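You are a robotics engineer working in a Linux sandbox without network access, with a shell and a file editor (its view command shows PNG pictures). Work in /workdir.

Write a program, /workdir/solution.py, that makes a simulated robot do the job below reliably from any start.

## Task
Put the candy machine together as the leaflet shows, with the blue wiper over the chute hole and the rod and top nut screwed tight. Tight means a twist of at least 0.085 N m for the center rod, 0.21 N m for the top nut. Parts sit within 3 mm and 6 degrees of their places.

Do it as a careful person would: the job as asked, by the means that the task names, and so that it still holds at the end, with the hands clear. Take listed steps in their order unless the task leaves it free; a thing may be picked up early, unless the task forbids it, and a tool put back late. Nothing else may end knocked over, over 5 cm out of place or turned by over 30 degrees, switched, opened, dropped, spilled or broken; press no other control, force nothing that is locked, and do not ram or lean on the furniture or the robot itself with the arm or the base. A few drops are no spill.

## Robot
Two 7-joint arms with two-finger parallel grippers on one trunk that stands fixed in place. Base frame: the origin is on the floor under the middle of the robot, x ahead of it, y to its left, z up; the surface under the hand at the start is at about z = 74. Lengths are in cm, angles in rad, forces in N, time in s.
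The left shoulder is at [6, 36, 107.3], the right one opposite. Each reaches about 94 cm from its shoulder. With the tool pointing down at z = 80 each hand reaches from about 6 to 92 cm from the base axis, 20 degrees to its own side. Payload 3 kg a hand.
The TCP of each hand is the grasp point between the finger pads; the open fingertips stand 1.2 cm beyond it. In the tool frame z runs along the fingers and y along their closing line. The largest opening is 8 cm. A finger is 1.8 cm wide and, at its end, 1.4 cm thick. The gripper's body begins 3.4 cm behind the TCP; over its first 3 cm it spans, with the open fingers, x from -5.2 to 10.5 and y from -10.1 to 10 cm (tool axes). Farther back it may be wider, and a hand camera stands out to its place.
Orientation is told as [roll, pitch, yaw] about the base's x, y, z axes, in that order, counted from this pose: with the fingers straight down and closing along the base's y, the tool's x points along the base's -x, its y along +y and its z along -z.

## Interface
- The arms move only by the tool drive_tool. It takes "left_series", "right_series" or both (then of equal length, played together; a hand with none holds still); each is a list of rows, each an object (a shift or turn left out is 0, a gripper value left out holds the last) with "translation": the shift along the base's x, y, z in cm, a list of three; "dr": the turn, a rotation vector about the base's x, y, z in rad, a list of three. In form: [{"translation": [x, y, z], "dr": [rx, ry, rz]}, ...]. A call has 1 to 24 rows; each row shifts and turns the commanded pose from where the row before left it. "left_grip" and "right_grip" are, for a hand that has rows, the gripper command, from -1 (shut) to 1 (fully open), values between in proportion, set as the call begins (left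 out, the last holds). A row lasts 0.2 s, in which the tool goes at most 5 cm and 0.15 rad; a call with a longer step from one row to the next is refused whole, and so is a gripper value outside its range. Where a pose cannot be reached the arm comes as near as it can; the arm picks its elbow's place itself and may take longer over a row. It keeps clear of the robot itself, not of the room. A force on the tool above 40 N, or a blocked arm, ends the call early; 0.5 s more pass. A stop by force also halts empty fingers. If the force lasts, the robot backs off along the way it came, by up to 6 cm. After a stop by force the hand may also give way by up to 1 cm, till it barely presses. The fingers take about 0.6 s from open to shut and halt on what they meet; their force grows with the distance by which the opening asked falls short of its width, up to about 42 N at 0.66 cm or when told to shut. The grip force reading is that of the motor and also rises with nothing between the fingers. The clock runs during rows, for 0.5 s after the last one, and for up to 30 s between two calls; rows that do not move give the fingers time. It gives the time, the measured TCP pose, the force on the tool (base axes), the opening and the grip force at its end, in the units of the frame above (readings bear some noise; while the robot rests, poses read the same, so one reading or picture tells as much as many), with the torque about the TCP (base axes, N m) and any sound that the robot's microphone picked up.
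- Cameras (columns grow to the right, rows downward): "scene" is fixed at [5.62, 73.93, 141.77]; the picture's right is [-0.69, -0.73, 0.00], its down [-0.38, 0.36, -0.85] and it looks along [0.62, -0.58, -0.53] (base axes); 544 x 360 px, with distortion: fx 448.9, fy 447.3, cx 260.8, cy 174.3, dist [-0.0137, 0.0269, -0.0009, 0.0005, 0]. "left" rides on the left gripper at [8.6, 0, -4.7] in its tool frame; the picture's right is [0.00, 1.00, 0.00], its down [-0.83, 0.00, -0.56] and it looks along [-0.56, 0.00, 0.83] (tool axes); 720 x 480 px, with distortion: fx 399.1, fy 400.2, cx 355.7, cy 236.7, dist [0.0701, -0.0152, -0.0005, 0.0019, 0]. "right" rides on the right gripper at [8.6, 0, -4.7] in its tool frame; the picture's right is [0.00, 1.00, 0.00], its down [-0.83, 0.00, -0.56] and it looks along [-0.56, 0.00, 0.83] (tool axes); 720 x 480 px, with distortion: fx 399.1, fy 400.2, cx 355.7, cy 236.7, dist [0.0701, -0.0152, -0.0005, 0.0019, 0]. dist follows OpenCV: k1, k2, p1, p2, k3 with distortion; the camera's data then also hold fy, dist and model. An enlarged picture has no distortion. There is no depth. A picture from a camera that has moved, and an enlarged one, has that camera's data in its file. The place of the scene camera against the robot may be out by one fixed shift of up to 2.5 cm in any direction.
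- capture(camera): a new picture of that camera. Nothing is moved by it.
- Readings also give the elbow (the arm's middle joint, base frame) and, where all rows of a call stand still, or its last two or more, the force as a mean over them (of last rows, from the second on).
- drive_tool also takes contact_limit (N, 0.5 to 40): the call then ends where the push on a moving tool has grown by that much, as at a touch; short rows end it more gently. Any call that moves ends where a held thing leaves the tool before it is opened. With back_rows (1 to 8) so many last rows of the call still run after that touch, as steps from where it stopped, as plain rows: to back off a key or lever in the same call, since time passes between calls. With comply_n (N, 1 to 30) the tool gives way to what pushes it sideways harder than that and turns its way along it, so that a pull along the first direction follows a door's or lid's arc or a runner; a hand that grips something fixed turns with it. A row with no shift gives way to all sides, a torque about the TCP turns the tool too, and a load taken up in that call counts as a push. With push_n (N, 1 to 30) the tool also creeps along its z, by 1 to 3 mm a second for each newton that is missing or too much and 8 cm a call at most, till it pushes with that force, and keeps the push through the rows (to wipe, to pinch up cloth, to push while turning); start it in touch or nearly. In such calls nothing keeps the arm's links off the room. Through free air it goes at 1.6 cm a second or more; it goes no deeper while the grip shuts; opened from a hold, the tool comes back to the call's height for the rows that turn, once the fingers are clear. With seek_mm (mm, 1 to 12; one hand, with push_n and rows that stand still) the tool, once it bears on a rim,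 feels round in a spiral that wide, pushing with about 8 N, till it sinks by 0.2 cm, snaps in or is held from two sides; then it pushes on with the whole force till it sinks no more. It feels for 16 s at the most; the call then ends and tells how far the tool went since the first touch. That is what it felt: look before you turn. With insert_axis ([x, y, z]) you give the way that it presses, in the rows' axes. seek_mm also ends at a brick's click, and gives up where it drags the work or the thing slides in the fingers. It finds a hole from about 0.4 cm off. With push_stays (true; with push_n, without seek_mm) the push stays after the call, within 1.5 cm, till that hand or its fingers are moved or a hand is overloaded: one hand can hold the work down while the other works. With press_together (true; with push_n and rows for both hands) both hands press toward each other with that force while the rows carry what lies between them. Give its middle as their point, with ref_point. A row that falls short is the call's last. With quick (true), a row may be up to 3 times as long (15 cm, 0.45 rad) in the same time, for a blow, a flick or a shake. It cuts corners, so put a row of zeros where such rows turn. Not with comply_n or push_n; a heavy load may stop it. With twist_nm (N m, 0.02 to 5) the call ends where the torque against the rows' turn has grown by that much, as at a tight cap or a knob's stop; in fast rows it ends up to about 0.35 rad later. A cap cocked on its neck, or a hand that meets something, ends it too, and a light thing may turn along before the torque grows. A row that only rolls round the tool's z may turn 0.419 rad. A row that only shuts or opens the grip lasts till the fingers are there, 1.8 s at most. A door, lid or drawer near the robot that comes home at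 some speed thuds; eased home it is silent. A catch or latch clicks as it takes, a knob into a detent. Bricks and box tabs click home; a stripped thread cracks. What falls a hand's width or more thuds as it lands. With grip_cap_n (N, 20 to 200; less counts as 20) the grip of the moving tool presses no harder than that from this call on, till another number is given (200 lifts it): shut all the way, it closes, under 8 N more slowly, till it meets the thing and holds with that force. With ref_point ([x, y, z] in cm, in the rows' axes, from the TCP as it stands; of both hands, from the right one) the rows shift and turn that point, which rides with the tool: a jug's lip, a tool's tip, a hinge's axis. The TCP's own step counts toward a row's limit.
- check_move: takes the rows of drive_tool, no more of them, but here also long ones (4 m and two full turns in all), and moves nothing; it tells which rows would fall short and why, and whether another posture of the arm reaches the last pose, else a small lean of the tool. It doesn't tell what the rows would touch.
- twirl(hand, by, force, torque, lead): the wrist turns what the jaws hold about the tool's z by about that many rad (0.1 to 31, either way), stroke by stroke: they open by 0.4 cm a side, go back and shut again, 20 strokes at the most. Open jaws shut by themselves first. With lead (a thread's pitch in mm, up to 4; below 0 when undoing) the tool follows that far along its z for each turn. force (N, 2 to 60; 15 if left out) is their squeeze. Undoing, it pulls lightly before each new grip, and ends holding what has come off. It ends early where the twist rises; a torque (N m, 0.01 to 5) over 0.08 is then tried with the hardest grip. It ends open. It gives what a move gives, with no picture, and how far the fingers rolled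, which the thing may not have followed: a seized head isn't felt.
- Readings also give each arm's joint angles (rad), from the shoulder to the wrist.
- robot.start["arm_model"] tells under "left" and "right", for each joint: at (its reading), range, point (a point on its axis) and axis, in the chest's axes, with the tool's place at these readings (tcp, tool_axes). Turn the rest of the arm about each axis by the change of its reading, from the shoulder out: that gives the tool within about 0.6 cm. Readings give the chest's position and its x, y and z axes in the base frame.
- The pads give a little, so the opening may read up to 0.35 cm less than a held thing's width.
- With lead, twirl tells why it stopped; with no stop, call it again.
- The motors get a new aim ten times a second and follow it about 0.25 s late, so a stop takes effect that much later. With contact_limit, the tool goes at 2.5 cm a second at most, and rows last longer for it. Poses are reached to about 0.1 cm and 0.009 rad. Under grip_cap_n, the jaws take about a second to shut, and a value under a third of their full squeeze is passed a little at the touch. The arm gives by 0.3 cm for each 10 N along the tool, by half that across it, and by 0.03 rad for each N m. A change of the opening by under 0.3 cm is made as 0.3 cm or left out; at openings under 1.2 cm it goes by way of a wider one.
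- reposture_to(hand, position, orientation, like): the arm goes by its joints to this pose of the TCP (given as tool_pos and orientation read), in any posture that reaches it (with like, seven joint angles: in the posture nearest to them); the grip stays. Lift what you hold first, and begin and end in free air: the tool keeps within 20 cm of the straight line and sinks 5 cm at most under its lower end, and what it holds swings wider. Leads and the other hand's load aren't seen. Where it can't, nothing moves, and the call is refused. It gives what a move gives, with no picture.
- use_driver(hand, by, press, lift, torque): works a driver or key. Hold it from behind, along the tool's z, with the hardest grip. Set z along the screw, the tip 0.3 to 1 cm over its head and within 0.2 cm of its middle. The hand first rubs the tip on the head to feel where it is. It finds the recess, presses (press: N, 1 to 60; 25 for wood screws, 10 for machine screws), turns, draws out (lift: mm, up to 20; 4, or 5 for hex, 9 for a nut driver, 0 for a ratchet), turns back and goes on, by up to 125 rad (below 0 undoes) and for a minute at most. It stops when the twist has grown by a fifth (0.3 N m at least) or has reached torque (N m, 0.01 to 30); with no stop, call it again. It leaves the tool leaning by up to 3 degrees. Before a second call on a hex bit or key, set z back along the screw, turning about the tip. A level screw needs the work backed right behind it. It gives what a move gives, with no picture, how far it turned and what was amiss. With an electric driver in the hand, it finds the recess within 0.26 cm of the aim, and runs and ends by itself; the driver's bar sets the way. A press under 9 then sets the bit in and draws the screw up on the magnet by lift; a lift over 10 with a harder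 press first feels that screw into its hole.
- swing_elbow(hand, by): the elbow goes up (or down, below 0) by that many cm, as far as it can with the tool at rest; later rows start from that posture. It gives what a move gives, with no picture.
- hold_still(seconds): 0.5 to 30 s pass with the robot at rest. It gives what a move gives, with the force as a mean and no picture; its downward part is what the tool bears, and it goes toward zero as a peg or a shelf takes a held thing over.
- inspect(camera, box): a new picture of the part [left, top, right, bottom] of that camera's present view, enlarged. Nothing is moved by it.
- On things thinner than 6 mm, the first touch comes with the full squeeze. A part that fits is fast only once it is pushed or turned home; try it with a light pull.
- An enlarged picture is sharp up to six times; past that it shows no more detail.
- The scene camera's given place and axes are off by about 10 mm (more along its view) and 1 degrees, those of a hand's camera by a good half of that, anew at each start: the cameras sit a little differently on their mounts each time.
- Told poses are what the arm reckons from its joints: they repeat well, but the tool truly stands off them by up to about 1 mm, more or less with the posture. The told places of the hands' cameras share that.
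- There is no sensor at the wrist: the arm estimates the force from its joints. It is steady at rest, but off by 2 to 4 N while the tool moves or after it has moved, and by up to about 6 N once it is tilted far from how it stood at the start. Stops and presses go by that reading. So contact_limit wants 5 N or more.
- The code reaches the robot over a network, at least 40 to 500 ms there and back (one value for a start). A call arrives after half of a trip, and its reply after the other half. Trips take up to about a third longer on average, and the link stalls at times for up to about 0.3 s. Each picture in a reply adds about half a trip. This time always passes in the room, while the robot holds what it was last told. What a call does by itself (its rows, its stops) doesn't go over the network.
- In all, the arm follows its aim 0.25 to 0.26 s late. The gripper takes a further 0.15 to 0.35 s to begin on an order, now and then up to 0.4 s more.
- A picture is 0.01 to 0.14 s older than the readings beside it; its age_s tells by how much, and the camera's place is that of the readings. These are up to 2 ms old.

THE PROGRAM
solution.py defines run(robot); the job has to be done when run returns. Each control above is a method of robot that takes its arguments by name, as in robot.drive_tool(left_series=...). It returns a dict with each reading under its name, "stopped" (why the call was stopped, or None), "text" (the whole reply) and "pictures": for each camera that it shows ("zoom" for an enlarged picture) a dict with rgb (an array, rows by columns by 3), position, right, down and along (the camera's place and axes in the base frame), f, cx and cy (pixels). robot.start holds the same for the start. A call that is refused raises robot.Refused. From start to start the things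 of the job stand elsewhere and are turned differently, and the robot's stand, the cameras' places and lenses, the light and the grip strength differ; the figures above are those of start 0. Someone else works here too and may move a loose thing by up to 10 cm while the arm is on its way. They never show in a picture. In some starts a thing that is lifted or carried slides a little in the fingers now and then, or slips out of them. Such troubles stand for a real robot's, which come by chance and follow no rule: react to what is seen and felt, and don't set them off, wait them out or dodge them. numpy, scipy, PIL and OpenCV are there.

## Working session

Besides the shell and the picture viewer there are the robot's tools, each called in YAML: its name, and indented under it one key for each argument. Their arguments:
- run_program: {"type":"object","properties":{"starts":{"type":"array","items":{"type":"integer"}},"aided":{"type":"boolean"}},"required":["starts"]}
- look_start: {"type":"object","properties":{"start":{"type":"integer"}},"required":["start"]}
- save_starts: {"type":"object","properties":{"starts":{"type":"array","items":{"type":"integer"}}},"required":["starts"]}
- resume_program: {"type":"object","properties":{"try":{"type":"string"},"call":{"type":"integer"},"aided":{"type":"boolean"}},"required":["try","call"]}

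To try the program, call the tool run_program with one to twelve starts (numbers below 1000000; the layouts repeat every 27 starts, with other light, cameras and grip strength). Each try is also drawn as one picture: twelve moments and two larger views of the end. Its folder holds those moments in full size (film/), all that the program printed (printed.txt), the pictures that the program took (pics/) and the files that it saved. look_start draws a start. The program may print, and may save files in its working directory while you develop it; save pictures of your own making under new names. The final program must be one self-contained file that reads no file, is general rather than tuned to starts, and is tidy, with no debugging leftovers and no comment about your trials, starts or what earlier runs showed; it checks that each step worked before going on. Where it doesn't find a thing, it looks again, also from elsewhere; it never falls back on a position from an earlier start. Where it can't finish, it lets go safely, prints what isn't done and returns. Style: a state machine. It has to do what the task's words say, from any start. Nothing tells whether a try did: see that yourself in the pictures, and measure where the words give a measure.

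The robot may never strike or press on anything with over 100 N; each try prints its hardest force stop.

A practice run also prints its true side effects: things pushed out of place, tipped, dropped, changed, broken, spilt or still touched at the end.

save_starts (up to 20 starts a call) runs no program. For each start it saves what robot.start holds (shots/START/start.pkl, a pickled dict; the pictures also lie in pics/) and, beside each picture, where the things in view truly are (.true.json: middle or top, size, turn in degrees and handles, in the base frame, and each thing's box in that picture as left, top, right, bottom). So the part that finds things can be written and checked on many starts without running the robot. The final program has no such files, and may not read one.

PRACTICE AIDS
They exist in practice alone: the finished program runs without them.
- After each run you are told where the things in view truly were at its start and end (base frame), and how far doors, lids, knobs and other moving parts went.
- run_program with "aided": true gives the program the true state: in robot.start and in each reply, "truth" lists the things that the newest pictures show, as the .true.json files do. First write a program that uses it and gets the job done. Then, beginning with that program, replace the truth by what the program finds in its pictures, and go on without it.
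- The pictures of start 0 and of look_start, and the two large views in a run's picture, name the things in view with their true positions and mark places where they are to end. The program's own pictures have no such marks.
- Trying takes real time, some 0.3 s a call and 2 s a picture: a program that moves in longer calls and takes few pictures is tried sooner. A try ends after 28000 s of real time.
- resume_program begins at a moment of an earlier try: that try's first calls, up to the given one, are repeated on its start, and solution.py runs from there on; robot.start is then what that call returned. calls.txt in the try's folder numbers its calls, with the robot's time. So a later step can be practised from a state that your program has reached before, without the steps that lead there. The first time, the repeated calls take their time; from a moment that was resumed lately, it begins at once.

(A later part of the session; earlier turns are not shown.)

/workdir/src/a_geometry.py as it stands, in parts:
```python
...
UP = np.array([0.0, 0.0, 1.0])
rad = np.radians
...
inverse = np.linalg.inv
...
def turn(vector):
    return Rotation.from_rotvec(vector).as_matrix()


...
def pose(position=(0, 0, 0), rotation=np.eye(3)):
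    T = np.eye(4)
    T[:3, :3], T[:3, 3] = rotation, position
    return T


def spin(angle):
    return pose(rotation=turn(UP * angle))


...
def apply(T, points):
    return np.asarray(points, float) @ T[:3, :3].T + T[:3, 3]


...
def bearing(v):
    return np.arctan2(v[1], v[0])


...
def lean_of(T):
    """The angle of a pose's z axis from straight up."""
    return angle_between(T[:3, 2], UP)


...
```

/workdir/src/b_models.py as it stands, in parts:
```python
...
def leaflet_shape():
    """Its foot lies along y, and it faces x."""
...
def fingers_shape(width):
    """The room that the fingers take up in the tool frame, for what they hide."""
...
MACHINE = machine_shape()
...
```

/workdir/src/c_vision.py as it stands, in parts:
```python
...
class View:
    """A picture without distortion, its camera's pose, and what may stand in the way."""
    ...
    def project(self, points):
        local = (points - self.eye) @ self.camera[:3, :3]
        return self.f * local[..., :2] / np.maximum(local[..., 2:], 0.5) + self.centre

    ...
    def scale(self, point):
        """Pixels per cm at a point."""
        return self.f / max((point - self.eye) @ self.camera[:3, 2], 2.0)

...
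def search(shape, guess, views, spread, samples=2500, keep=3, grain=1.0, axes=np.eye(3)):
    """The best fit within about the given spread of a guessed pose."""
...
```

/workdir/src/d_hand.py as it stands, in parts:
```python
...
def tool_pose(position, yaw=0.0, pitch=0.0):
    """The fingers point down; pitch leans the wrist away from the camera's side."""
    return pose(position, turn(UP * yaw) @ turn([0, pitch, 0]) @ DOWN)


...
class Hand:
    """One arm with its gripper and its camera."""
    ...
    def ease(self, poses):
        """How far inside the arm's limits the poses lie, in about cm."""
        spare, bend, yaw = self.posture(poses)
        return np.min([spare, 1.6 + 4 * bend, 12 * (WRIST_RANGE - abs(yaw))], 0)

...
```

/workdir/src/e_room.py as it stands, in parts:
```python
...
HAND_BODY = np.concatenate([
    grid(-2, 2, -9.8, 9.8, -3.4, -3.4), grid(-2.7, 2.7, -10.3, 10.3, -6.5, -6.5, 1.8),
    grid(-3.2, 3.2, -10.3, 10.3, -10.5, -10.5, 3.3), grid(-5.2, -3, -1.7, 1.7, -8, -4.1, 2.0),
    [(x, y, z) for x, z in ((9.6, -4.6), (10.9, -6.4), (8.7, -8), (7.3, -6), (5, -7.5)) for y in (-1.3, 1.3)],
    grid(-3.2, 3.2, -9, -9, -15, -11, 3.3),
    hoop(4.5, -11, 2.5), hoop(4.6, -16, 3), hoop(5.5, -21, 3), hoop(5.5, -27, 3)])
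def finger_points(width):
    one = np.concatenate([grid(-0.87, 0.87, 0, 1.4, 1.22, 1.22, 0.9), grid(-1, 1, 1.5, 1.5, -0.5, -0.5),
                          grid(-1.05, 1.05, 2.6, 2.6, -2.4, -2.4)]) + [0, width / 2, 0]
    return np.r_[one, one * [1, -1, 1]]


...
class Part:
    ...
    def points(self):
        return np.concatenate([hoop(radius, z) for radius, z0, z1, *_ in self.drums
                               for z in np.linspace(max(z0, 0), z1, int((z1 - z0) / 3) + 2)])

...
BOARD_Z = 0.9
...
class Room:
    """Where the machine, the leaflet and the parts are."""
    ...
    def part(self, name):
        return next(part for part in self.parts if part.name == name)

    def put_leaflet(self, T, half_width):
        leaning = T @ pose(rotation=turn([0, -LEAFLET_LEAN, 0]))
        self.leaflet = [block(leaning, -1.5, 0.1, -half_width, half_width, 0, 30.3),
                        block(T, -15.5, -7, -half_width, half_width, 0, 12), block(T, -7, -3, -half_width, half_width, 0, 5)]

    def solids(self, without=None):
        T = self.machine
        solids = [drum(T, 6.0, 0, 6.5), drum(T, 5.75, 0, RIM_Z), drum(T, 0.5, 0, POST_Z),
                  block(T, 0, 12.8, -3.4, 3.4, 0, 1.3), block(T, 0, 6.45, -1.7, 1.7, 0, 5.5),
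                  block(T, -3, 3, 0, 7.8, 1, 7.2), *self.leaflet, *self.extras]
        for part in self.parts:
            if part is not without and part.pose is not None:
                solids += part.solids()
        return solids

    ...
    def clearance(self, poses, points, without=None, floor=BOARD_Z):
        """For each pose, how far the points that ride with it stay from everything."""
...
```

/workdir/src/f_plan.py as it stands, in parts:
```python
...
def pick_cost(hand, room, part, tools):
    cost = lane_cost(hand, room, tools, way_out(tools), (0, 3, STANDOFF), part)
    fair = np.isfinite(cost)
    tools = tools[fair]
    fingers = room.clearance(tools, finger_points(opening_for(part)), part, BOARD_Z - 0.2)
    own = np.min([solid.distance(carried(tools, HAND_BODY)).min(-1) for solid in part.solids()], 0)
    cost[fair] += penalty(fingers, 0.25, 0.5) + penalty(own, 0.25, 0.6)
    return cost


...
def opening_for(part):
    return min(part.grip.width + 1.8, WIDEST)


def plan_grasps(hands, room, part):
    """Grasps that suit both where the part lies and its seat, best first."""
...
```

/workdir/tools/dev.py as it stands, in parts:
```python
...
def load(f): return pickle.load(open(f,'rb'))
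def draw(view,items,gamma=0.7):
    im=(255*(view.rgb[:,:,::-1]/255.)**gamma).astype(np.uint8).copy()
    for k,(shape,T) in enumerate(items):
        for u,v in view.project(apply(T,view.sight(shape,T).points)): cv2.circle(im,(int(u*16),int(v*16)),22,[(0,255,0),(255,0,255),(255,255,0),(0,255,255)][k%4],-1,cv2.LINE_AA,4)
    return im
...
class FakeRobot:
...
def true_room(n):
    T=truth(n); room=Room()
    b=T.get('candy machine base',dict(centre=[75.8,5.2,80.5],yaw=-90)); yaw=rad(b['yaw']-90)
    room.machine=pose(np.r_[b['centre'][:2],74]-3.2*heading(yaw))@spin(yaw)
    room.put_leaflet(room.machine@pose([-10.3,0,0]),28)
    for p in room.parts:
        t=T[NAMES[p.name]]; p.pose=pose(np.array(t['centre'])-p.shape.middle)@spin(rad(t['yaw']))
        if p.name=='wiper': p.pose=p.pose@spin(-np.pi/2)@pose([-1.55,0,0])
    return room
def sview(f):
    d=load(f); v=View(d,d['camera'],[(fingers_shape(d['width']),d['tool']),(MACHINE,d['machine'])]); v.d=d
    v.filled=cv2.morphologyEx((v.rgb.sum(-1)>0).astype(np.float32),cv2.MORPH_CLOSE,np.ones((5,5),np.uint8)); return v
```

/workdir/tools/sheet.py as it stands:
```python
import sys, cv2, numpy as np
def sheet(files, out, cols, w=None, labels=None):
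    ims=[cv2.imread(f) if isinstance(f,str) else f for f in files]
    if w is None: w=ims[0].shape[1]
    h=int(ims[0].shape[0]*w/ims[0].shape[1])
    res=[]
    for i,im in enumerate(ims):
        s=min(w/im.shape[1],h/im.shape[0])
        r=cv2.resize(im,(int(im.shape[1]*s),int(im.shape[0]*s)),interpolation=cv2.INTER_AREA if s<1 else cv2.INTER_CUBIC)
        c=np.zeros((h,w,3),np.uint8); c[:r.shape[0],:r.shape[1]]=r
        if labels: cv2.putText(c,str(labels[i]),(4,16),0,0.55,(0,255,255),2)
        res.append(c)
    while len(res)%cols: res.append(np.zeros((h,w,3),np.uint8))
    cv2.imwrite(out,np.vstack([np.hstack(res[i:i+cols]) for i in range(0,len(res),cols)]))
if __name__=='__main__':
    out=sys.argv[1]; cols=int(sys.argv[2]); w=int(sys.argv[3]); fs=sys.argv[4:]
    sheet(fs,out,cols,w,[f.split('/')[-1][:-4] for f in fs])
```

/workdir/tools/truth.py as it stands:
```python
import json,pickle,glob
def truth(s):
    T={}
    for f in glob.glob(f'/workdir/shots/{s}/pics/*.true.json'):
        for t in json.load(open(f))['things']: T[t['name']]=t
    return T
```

```bash
cd /workdir
python - <<'E'
import sys; sys.path.insert(0,'/workdir/tools')
from truth import truth
import numpy as np
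N=['drive gear','portion wheel','wiper','center rod','globe','globe lid','top nut','catch dish']
for s in range(27):
    T=truth(s); b=T.get('candy machine base')
    if not b: print(s,'no base'); continue
    a=np.radians(b['yaw']-90); R=np.array([[np.cos(a),np.sin(a)],[-np.sin(a),np.cos(a)]]); o=np.array(b['centre'][:2])-3.2*R[0]
    f=lambda t:'%5.1f,%5.1f'%tuple(R@(np.array(t['centre'][:2])-o))
    print(s,o.round(0),'|'.join(f(T[n])+('t%d'%T[n]['tilt'] if T[n]['tilt']>1 else '')+('_' if T[n]['foot_top_z'][0]<74.3 else '') for n in N),'L',f(T['candy machine leaflet']) if 'candy machine leaflet' in T else '')
E
```

```text
0 [74. 10.]  14.8, 28.7|  6.8, 15.6|  6.7, 41.4| -0.1, 38.6|  0.5,-40.5|  0.4,-13.6| -6.1,  9.9_| 13.7,-15.7 L 
1 [ 63. -42.]  15.6, 19.9t16_|  3.0, 19.9| 10.3, 41.1|  0.9, 38.2|  6.2,-40.3| 11.6,-20.6| -0.4, 42.2| -3.0,-23.7 L 
2 [74. 10.]  -7.4, 28.3t14_| 15.8, 15.2t9_|  6.4, 37.3| -0.8, 37.5| -2.2,-38.9| -1.7,-18.5|-10.2, 11.7t180_| 12.4,-20.7 L 
3 [79.  5.]   0.6, 17.1| 14.4, 14.2| 10.5, 43.0t11_| -0.2, 36.8| 13.1,-36.0| -1.6,-25.2| -7.1, 42.0_| 13.4,-15.9 L 
4 [74. 10.]  -4.2, 14.0t20_| -1.2, 29.1| 11.2, 42.0| -2.2, 38.3| -7.1,-37.2t10_| -0.5,-12.6| 12.6, 21.1| 15.9,-26.6t21_ L -19.7, 10.7
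5 [74.  5.]  15.6, 11.7| -1.8, 22.2| 10.7, 44.0t11_|  2.2, 37.9|  5.6,-42.6| -2.0,-12.3t24_| -7.0, 34.5_|  7.7,-23.7 L 
6 [79.  0.]   4.4, 42.1t14_|  1.8, 19.0| 16.0, 41.7t21_|  1.3, 35.3| -4.6,-32.6t8_| -1.4,-14.9| -3.0, 35.4|  9.4,-12.7 L 
7 [79.  5.]  -6.2, 33.2t21_| -2.7, 16.3|  8.0, 40.3| -0.8, 39.1|  8.9,-34.7| -0.6,-19.6|  9.4, 22.9| -4.2,-28.2 L 
8 no base
9 [74.  0.]  15.9, 29.3t19_|  0.0, 17.7|  4.3, 39.9| -2.4, 38.2| -2.1,-44.3t9_| 11.0,-39.1|  2.6, 30.4|  3.7,-14.3 L 
10 [74. 10.]  13.0, 25.4| -1.8, 25.1| 10.8, 39.9|  0.2, 39.1| -1.0,-39.1| -1.7,-15.0| 14.1, 14.8|  7.6,-21.2 L 
11 [74. 10.]  -4.0, 28.9t16_| 13.1, 23.4| 15.4, 40.6t16_|  3.2, 36.9| 12.4,-30.6| -5.7,-17.8t24_|  4.4, 14.1|  2.7,-17.3 L -20.6,  0.1
12 [74. 10.]  15.0, 31.5t20_| -3.6, 15.9|  1.0, 31.0| -0.5, 38.2| 13.3,-42.5| -0.6,-20.7|  9.6, 15.2| 13.2,-14.3 L -20.7,  2.2
13 [79. 10.]  10.5, 20.0| -2.6, 18.2| 13.9, 32.1t11_| -2.4, 35.3| -7.6,-38.4t9_|  5.1,-22.5| -4.9, 28.2| 14.0,-11.7t15_ L 
14 [74. 10.]  15.5, 28.0_| 11.7, 15.3t11_| 12.3, 37.7t17_| -3.4, 37.9|  1.1,-39.6| -0.5,-15.5| -5.8, 24.6| 15.5,-18.2t18_ L 
15 [74.  5.]  16.0, 16.8t13_|  5.4, 19.2|  7.9, 29.4|  0.3, 38.5| -2.5,-44.4t9_| -0.1,-19.1| -4.0, 42.7| 12.9,-13.4t16_ L -20.6,  0.0
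16 [79.  5.]  15.3, 29.6t16_| 12.7, 14.1| 14.4, 41.6| -0.7, 38.4| -0.4,-41.0| -4.1,-19.8| -5.7, 33.8| 13.5,-19.5t19_ L 
17 [74.  5.]  12.1, 29.1t18_|  1.1, 20.4| 10.4, 41.4| -3.7, 41.0|  4.3,-39.4| -3.4,-22.6| -4.6, 36.4| 11.1,-19.9 L -20.9,  2.1
18 [74. 10.]  11.9, 19.5|  0.7, 17.0| -7.3, 39.9t18_| -0.8, 37.5|  2.1,-36.8|  5.0,-19.3| -4.4, 32.1| 14.0,-35.3 L -19.8, -4.7
19 [74. 10.]  -7.2, 32.6|  1.1, 20.9|  7.8, 35.8| -3.5, 39.6| -3.7,-42.6t9_|  2.0,-21.4| 15.5, 16.8_| 15.0,-29.5t26_ L -21.3,  0.8
20 [74.  5.]  15.2, 11.8_| -4.5, 16.5| 14.3, 40.9| -0.8, 39.5| 11.2,-34.1| -7.2,-30.2t15_| -6.1, 30.3| 12.9,-14.4 L -20.7,  1.4
21 [74. 10.]  14.3, 25.8t21_|  3.4, 16.9| -6.5, 28.1t17_|  0.4, 37.8|  5.6,-39.5| -4.2,-24.4|  7.5, 38.8|  6.7,-15.5 L -20.6,  0.0
22 [79.  0.]  15.2, 24.0t17_|  2.4, 18.7| 15.5, 41.2t14_| -0.8, 37.5|  7.2,-37.6| -3.5,-18.4| -7.8, 46.0t180_| 12.3,-17.9t20_ L 
23 [74.  0.]  13.6, 19.4t21_|  1.0, 14.5| -6.4, 31.8| -1.0, 36.1| -6.9,-37.6t9_|  4.2,-17.7| 12.3, 11.0| 14.8,-27.7t15_ L 
24 [74. 10.]  -3.6, 18.2|  8.4, 14.0| -5.9, 41.8t11_|  1.0, 36.7|  4.1,-39.7| -0.4,-16.1| 11.5, 29.6| 13.5,-14.1t17_ L 
25 [79.  5.]  14.8, 16.0|  2.3, 20.4|  9.0, 36.2| -0.6, 35.2|  5.7,-40.8| -2.9,-21.9| -3.8, 29.9|  8.6,-24.4 L 
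26 [74.  5.]   4.3, 30.9| -1.4, 15.5| 10.3, 14.4| -1.3, 37.8|  1.0,-30.1| -2.9,-13.4| -4.9, 27.4| 14.0,-18.2t18_ L 
```

```bash
cd /workdir; python - <<'E'
p='src/f_plan.py'; s=open(p).read()
s=s.replace("    fingers = room.clearance(tools, finger_points(opening_for(part)), part, BOARD_Z - 0.2)\n",
"    ground = np.clip(apply(part.pose, part.points())[:, 2].min() - room.table, 0, BOARD_Z)\n    fingers = room.clearance(tools, finger_points(opening_for(part)), part, ground - 0.2)\n")
open(p,'w').write(s)
p='tools/dev.py'; s=open(p).read()
s=s.replace("dict(centre=[75.8,5.2,80.5],yaw=-90)","dict(centre=[70.8,5.2,80.5],yaw=-90)")
s=s.replace("room.put_leaflet(room.machine@pose([-10.3,0,0]),28)","L=T.get('candy machine leaflet'); y=apply(inverse(room.machine),L['centre'])[1] if L else 0; room.bounds=(-31,22,-55,65)\n    room.put_leaflet(room.machine@pose([-10.9,y,0]),21.3 if L else 24)")
s+='''def vload(run,n):
    d=load(f'{run}/v{n:03d}.pkl'); d['rgb']=cv2.imdecode(d['png'],1); room=Room(); sh={p.name:p.shape for p in room.parts}; sh['machine']=MACHINE
    v=View(d,d['camera'],[(fingers_shape(d['width']),d['tool'])]+[(sh[k],T) for k,T in d['screens']]); v.d=d
    if d['wide']: v.filled=cv2.morphologyEx((v.rgb.sum(-1)>0).astype(np.float32),cv2.MORPH_CLOSE,np.ones((5,5),np.uint8))
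    return v
def show(T): return f"{T[:3,3].round(3)} lean {np.degrees(lean_of(T)):.1f}@{np.degrees(bearing(T[:3,2])):.0f} yaw {np.degrees(bearing(T[:3,0])):.1f}"
'''
open(p,'w').write(s)
E
cat > /tmp/t2.py <<'E'
from dev import *
for n in range(27):
    room=true_room(n); hands=[Hand(FakeRobot(n),s) for s in ('left','right')]; out=[]
    for p in room.parts:
        G=plan_grasps(hands,room,p)
        if G:
            g=G[0]; H=inverse(p.pose)@g.tool; out.append(f"{p.name[:3]} {g.hand.side[0]}{np.degrees(np.arcsin(H[2,0])):3.0f} {g.cost:4.1f}")
        else: out.append(p.name[:3]+'  NONE    ')
        p.pose=room.machine@p.seat; p.placed=True
    print('%2d'%n,'|'.join(out),flush=True)
E
time tools/py /tmp/t2.py
```

```text
 0 gea l  0  1.4|whe l  0  0.8|wip r-20  0.9|rod r 20  0.4|glo l  0  0.0|lid l  0  0.0|nut  NONE    |dis r-30  4.9
 1 gea r 30  1.9|whe r 20  1.2|wip r 20  0.7|rod r 10  0.2|glo r 30  1.3|lid r  0  0.0|nut r 20  0.5|dis r-30  6.4
 2 gea r 30  2.2|whe l  0  0.8|wip r-10  1.4|rod r 20  0.4|glo l  0  0.0|lid l  0  0.0|nut  NONE    |dis r-30  6.2
 3 gea r 20  2.2|whe l 10  0.9|wip r-20  1.4|rod r 20  0.5|glo l 20  0.5|lid l 10  0.1|nut r 20  0.8|dis r-30  5.6
 4 gea r 10  2.8|whe r 20  1.2|wip r 30  1.4|rod r 20  0.5|glo l  0  0.0|lid l-10  0.3|nut l  0  0.0|dis l-30  8.5
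 5 gea l  0  1.4|whe r 10  0.9|wip r-10  0.4|rod r 10  0.1|glo l 10  0.2|lid l-10  0.3|nut r-10  0.2|dis l-30  7.4
 6 gea r-10  2.1|whe r 10  1.1|wip r 20  0.5|rod r 20  0.4|glo l 20  0.6|lid l-10  0.6|nut r 20  0.5|dis l-30  6.2
 7 gea r 30  2.3|whe r 20  1.5|wip r 20  0.6|rod r 20  0.5|glo l 20  0.5|lid l 10  0.1|nut r 20  0.7|dis l-30  7.0
 8 gea r-10  2.1|whe r-10  1.0|wip r-10  0.3|rod r 10  0.1|glo l 10  0.2|lid l  0  0.1|nut r-10  0.3|dis r-30  6.9
 9 gea r 10  1.8|whe r  0  0.8|wip r  0  0.4|rod r 10  0.1|glo l 10  0.2|lid l 10  0.1|nut r 10  0.1|dis l-30  6.5
10 gea l  0  1.4|whe r 20  1.2|wip r 20  0.5|rod r 20  0.4|glo l  0  0.1|lid l  0  0.0|nut l  0  0.0|dis l-30  8.5
11 gea r 20  2.0|whe l  0  0.8|wip r 20  0.9|rod r 20  0.4|glo l  0  0.1|lid l  0  0.1|nut l  0  0.2|dis l-30  8.5
12 gea l  0  1.7|whe r 20  1.3|wip r 10  0.7|rod r 20  0.4|glo l  0  0.1|lid l  0  0.0|nut l  0  0.0|dis r-30  5.0
13 gea l  0  1.5|whe r 30  2.5|wip l 20  1.2|rod r 30  1.1|glo l-10  0.4|lid l 10  0.1|nut r 30  1.2|dis r-30  4.8
14 gea l  0  1.4|whe l  0  0.8|wip r 20  0.5|rod r 20  0.4|glo l  0  0.1|lid l  0  0.0|nut r 20  0.6|dis r-30  5.1
15 gea l  0  1.4|whe r 10  0.9|wip r-10  0.2|rod r 10  0.1|glo l 10  0.2|lid l  0  0.0|nut r 10  0.2|dis r-30  6.0
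16 gea r 30  2.0|whe l 10  0.9|wip r 40  2.1|rod r 20  0.5|glo l 20  0.5|lid l-10  0.1|nut r 20  0.8|dis r-30  6.1
17 gea r 10  1.8|whe r 10  0.9|wip r-10  0.7|rod r 10  0.1|glo l 10  0.2|lid l  0  0.0|nut r 10  0.1|dis r-30  5.8
18 gea l  0  1.4|whe l-10  1.0|wip r-10  0.8|rod r 20  0.4|glo l  0  0.0|lid l  0  0.0|nut r 20  0.5|dis l-30  8.5
19 gea r 20  2.0|whe r 20  1.2|wip r-10  2.5|rod r 20  0.4|glo l  0  0.0|lid l  0  0.0|nut l  0  0.0|dis l-30  8.5
20 gea l  0  1.4|whe r 10  1.0|wip r 20  0.7|rod r 10  0.1|glo l 10  0.2|lid l  0  0.0|nut r-10  0.2|dis r-30  5.9
21 gea l  0  1.4|whe l  0  0.9|wip r-10  0.6|rod r 20  0.4|glo l  0  0.1|lid l  0  0.0|nut r 20  0.5|dis l-30  8.5
22 gea r 20  2.0|whe r 10  1.1|wip r 10  0.2|rod r 20  0.5|glo l 20  0.5|lid l 20  0.5|nut r 20  0.6|dis r-30  6.2
23 gea l  0  1.5|whe r  0  0.8|wip r 10  0.2|rod r 10  0.1|glo l 10  0.2|lid l 10  0.1|nut r 10  0.1|dis r-30  6.5
24 gea r 20  2.0|whe l  0  0.8|wip r 10  0.6|rod r 20  0.5|glo l  0  0.0|lid l  0  0.0|nut l-10  0.1|dis r-30  5.2
25 gea l-10  1.8|whe r 20  1.3|wip r-20  1.3|rod r 20  0.5|glo l 20  0.5|lid l-10  0.1|nut r 20  0.7|dis l-30  7.1
26 gea r 10  1.8|whe r 10  0.9|wip l  0  0.0|rod r 10  0.1|glo l 10  0.2|lid l  0  0.1|nut r 10  0.2|dis r-30  5.8
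real	1m33.167s
user	1m21.224s
sys	0m12.046s
```

```bash
cd /workdir; ls runs/009_start0 runs/005_start0 | head -70 | tr '\n' ' '; cat runs/009_start0/printed.txt | tail -5; cat > /tmp/t3.py <<'E'
from dev import *
ims=[]
for run,n in (('runs/011_start14',3),('runs/011_start14',4),('runs/011_start14',6),('runs/012_start14',4)):
    v=vload(run,n); M=v.d['machine']; im=draw(v,[])
    for z,col in ((3.4,(0,255,0)),(4.8,(255,0,255))):
        c=v.project(apply(M,[[-2.2,6.3,z],[2.2,6.3,z],[2.2,7.7,z],[-2.2,7.7,z]])); cv2.polylines(im,[c.astype(np.int32)],True,col,1)
    u,w=v.project(apply(M,[0,7,4])).astype(int); r=int(5*v.scale(apply(M,[0,7,4]))); im=cv2.copyMakeBorder(im,300,300,300,300,0)[w+300-r:w+300+r,u+300-r:u+300+r]; ims.append(cv2.resize(im,(450,450),interpolation=cv2.INTER_CUBIC))
sheet(ims,'/tmp/a.png',4)
E
tools/py /tmp/t3.py
```

```text
runs/005_start0: base0.pkl base0.png base0_f.pkl base0_f.png base0_r.pkl base1.pkl base1.png base1_f.pkl base1_f.png base1_r.pkl base2.pkl base2.png base2_f.pkl base2_f.png base2_r.pkl base3.pkl base3.png base3_f.pkl base3_f.png base3_r.pkl base4.pkl base4.png base4_f.pkl base4_f.png base4_r.pkl base5.pkl base5.png base5_f.pkl base5_f.png base5_r.pkl calL0_f.pkl calL0_f.png calL0_r.pkl calL1_f.pkl calL1_f.png calL1_r.pkl calL2_f.pkl calL2_f.png calL2_r.pkl calL3_f.pkl calL3_f.png calL3_r.pkl calL4_f.pkl calL4_f.png calL4_r.pkl calL5_f.pkl calL5_f.png calL5_r.pkl calL6_f.pkl calL6_f.png calL6_r.pkl calR0_f.pkl calR0_f.png calR0_r.pkl calR1_f.pkl calR1_f.png calR1_r.pkl calR2_f.pkl calR2_f.png calR2_r.pkl calR3_f.pkl calR3_f.png calR3_r.pkl calR4_f.pkl calR4_f.png calR4_r.pkl calR5_f.pkl calR5_f.png calR5_r.pkl [73.919 10.147 74.013] lean 0.07@-112 yaw -179.5 0.6765005834368863
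left [ 68.29  45.14 101.84] [ 0.105  0.379 -0.36   1.7    0.372  1.232  0.918] 8.293585759947996
left [ 67.33  21.87 101.85] [ 0.332  0.349 -0.19   1.73   0.319  1.183  1.054] 4.372963851179698
right [ 66.49  -9.89 102.88] [ 0.305  0.538  0.171  1.384 -0.168  1.463 -0.286] 5.135967447013807
right [ 65.78 -32.6  102.95] [ 0.059  0.321  0.035  1.712 -0.119  1.335 -0.393] 0.8415837385608743
```

View /tmp/a.png

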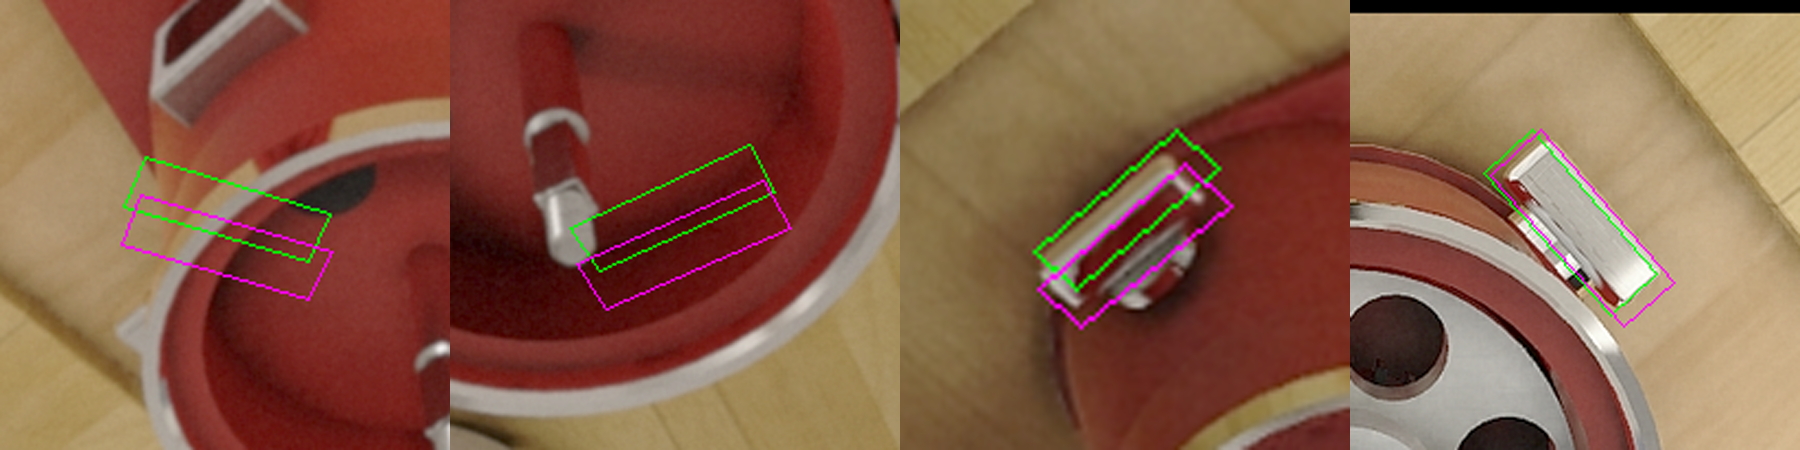

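```bash
cd /workdir; sed -i 's/block(T, -3, 3, 0, 7.8, 1, 7.2)/block(T, -2.2, 2.2, 0, 7.6, 2.7, 5.4)/; s/solids = \[drum(T, 6.0, 0, 6.5), drum(T, 5.75, 0, RIM_Z)/solids = [drum(T, 6.2, 0, 1.0), drum(T, 5.8, 0, RIM_Z)/' src/e_room.py; ls runs/009_start0; cat > /tmp/t3.py <<'E'
from dev import *
def rooms(n,globe):
    room=true_room(n)
    if n==0:
        V=[sview(f) for f in sorted(glob.glob('runs/009_start0/s*.pkl'))] ; T=room.machine
        L=search(leaflet_shape(), T @ pose([-10.5, 0, 0]), V, (2, 15, 0.1, 0.002, 0.002, 0.1), 8000, grain=2.5, axes=T[:3, :3]).pose
    else: L=load('runs/010_start2/leaflet.pkl')
    print(show(inverse(room.machine)@L)); room.put_leaflet(pose([*L[:2,3],74])@spin(bearing(L[:3,0])),21.3)
    if globe:
        for p in room.parts[:6]: p.pose=room.machine@p.seat
    return room
for n in (0,2):
  for globe in (0,1):
    room=rooms(n,globe); p=room.part('nut'); hands=[Hand(FakeRobot(n),s) for s in ('left','right')]
    for h in hands:
      for rolls,offs in (([0],[0]),([-15,-8,0,8,15],[0]),([0],[-1.5,0,1.5])):
        K=list(itertools.product(range(0,360,5),range(-50,51,5),rolls,offs))
        tools=np.array([p.pose@tool_pose(UP*2.15,rad(y),rad(q))@pose(rotation=turn([rad(r),0,0]))@pose([0,o,0]) for y,q,r,o in K])
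        e=h.ease(tools); ok=e>1.0
        if not ok.any(): continue
        cl=np.full(len(K),-9.); cl[ok]=room.clearance(tools[ok],HAND_BODY,p)
        i=cl.argmax(); print(n,globe,h.side,K[i],round(cl[i],2),round(e[i],1),(cl>0.5).sum())
E
tools/py /tmp/t3.py
```

```text
calls.txt
film
film.png
k001_s0.jpg
k002_s1.jpg
k003_s2.jpg
k004_s3.jpg
pics
printed.txt
s0.pkl
s1.pkl
s2.pkl
s3.pkl
solution.py
[-10.141  -3.161   0.224] lean 0.2@-42 yaw -0.9
0 0 left (65, 15, 0, 0) -0.66 2.2 0
0 0 left (55, 10, 8, 0) -0.18 1.2 0
0 0 left (55, 10, 0, 1.5) -0.14 1.1 0
0 0 right (145, 50, 0, 0) -0.24 2.9 0
0 0 right (45, 0, 15, 0) 0.5 1.7 1
0 0 right (150, 45, 0, -1.5) 0.14 3.0 0
[-10.141  -3.161   0.224] lean 0.2@-42 yaw -0.9
0 1 left (60, 15, 0, 0) -1.54 2.2 0
0 1 left (35, 5, 15, 0) -0.22 1.2 0
0 1 left (50, 10, 0, 1.5) -0.32 1.1 0
0 1 right (145, 50, 0, 0) -0.24 2.9 0
0 1 right (45, 0, 15, 0) 0.5 1.7 1
0 1 right (150, 45, 0, -1.5) 0.14 3.0 0
[-11.511  -1.662  -0.338] lean 0.2@-75 yaw 1.3
2 0 left (50, 35, 0, 0) 0.21 1.6 0
2 0 left (40, 30, 15, 0) 0.87 1.1 3
2 0 left (50, 30, 0, 1.5) 0.68 1.0 1
2 0 right (75, 30, 0, 0) -0.48 1.3 0
2 0 right (245, -20, -15, 0) 1.24 1.3 17
2 0 right (110, 30, 0, 1.5) 0.59 1.9 2
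[-11.511  -1.662  -0.338] lean 0.2@-75 yaw 1.3
2 1 left (250, -35, 0, 0) -1.21 1.3 0
2 1 left (240, -35, -8, 0) -0.7 1.2 0
2 1 left (240, -35, 0, -1.5) -0.88 1.4 0
2 1 right (135, 50, 0, 0) -0.56 2.4 0
2 1 right (280, -25, -15, 0) 0.13 1.1 0
2 1 right (110, 35, 0, 1.5) 0.07 1.7 0
```

```bash
cd /workdir; ls; wc -l src/*.py exp/*.py; cat tools/build.sh tools/resume.sh
```

```text
__pycache__
exp
pics
runs
shots
solution.py
src
start0
tools
  207 src/a_geometry.py
  184 src/b_models.py
  262 src/c_vision.py
  175 src/d_hand.py
  179 src/e_room.py
  144 src/f_plan.py
  120 src/g_find.py
  115 src/h_crew.py
  110 src/i_work.py
   92 exp/common.py
   24 exp/e1.py
   10 exp/e2.py
   14 exp/e3.py
    9 exp/e4.py
   17 exp/e5.py
   14 exp/e6.py
   18 exp/e7.py
   27 exp/e8.py
 1721 total
#!/bin/bash
# build.sh [experiment.py] : solution.py from src (without z_*.py if an experiment is given)
cd /workdir
if [ -n "$1" ]; then cat $(ls src/*.py) exp/common.py "$1" > solution.py; else cat src/*.py > solution.py; fi
python -m py_compile solution.py && wc -l solution.py
#!/bin/bash
cd /workdir; tools/build.sh $1; echo "STATE='$(base64 -w0 $2)'" >> solution.py
```

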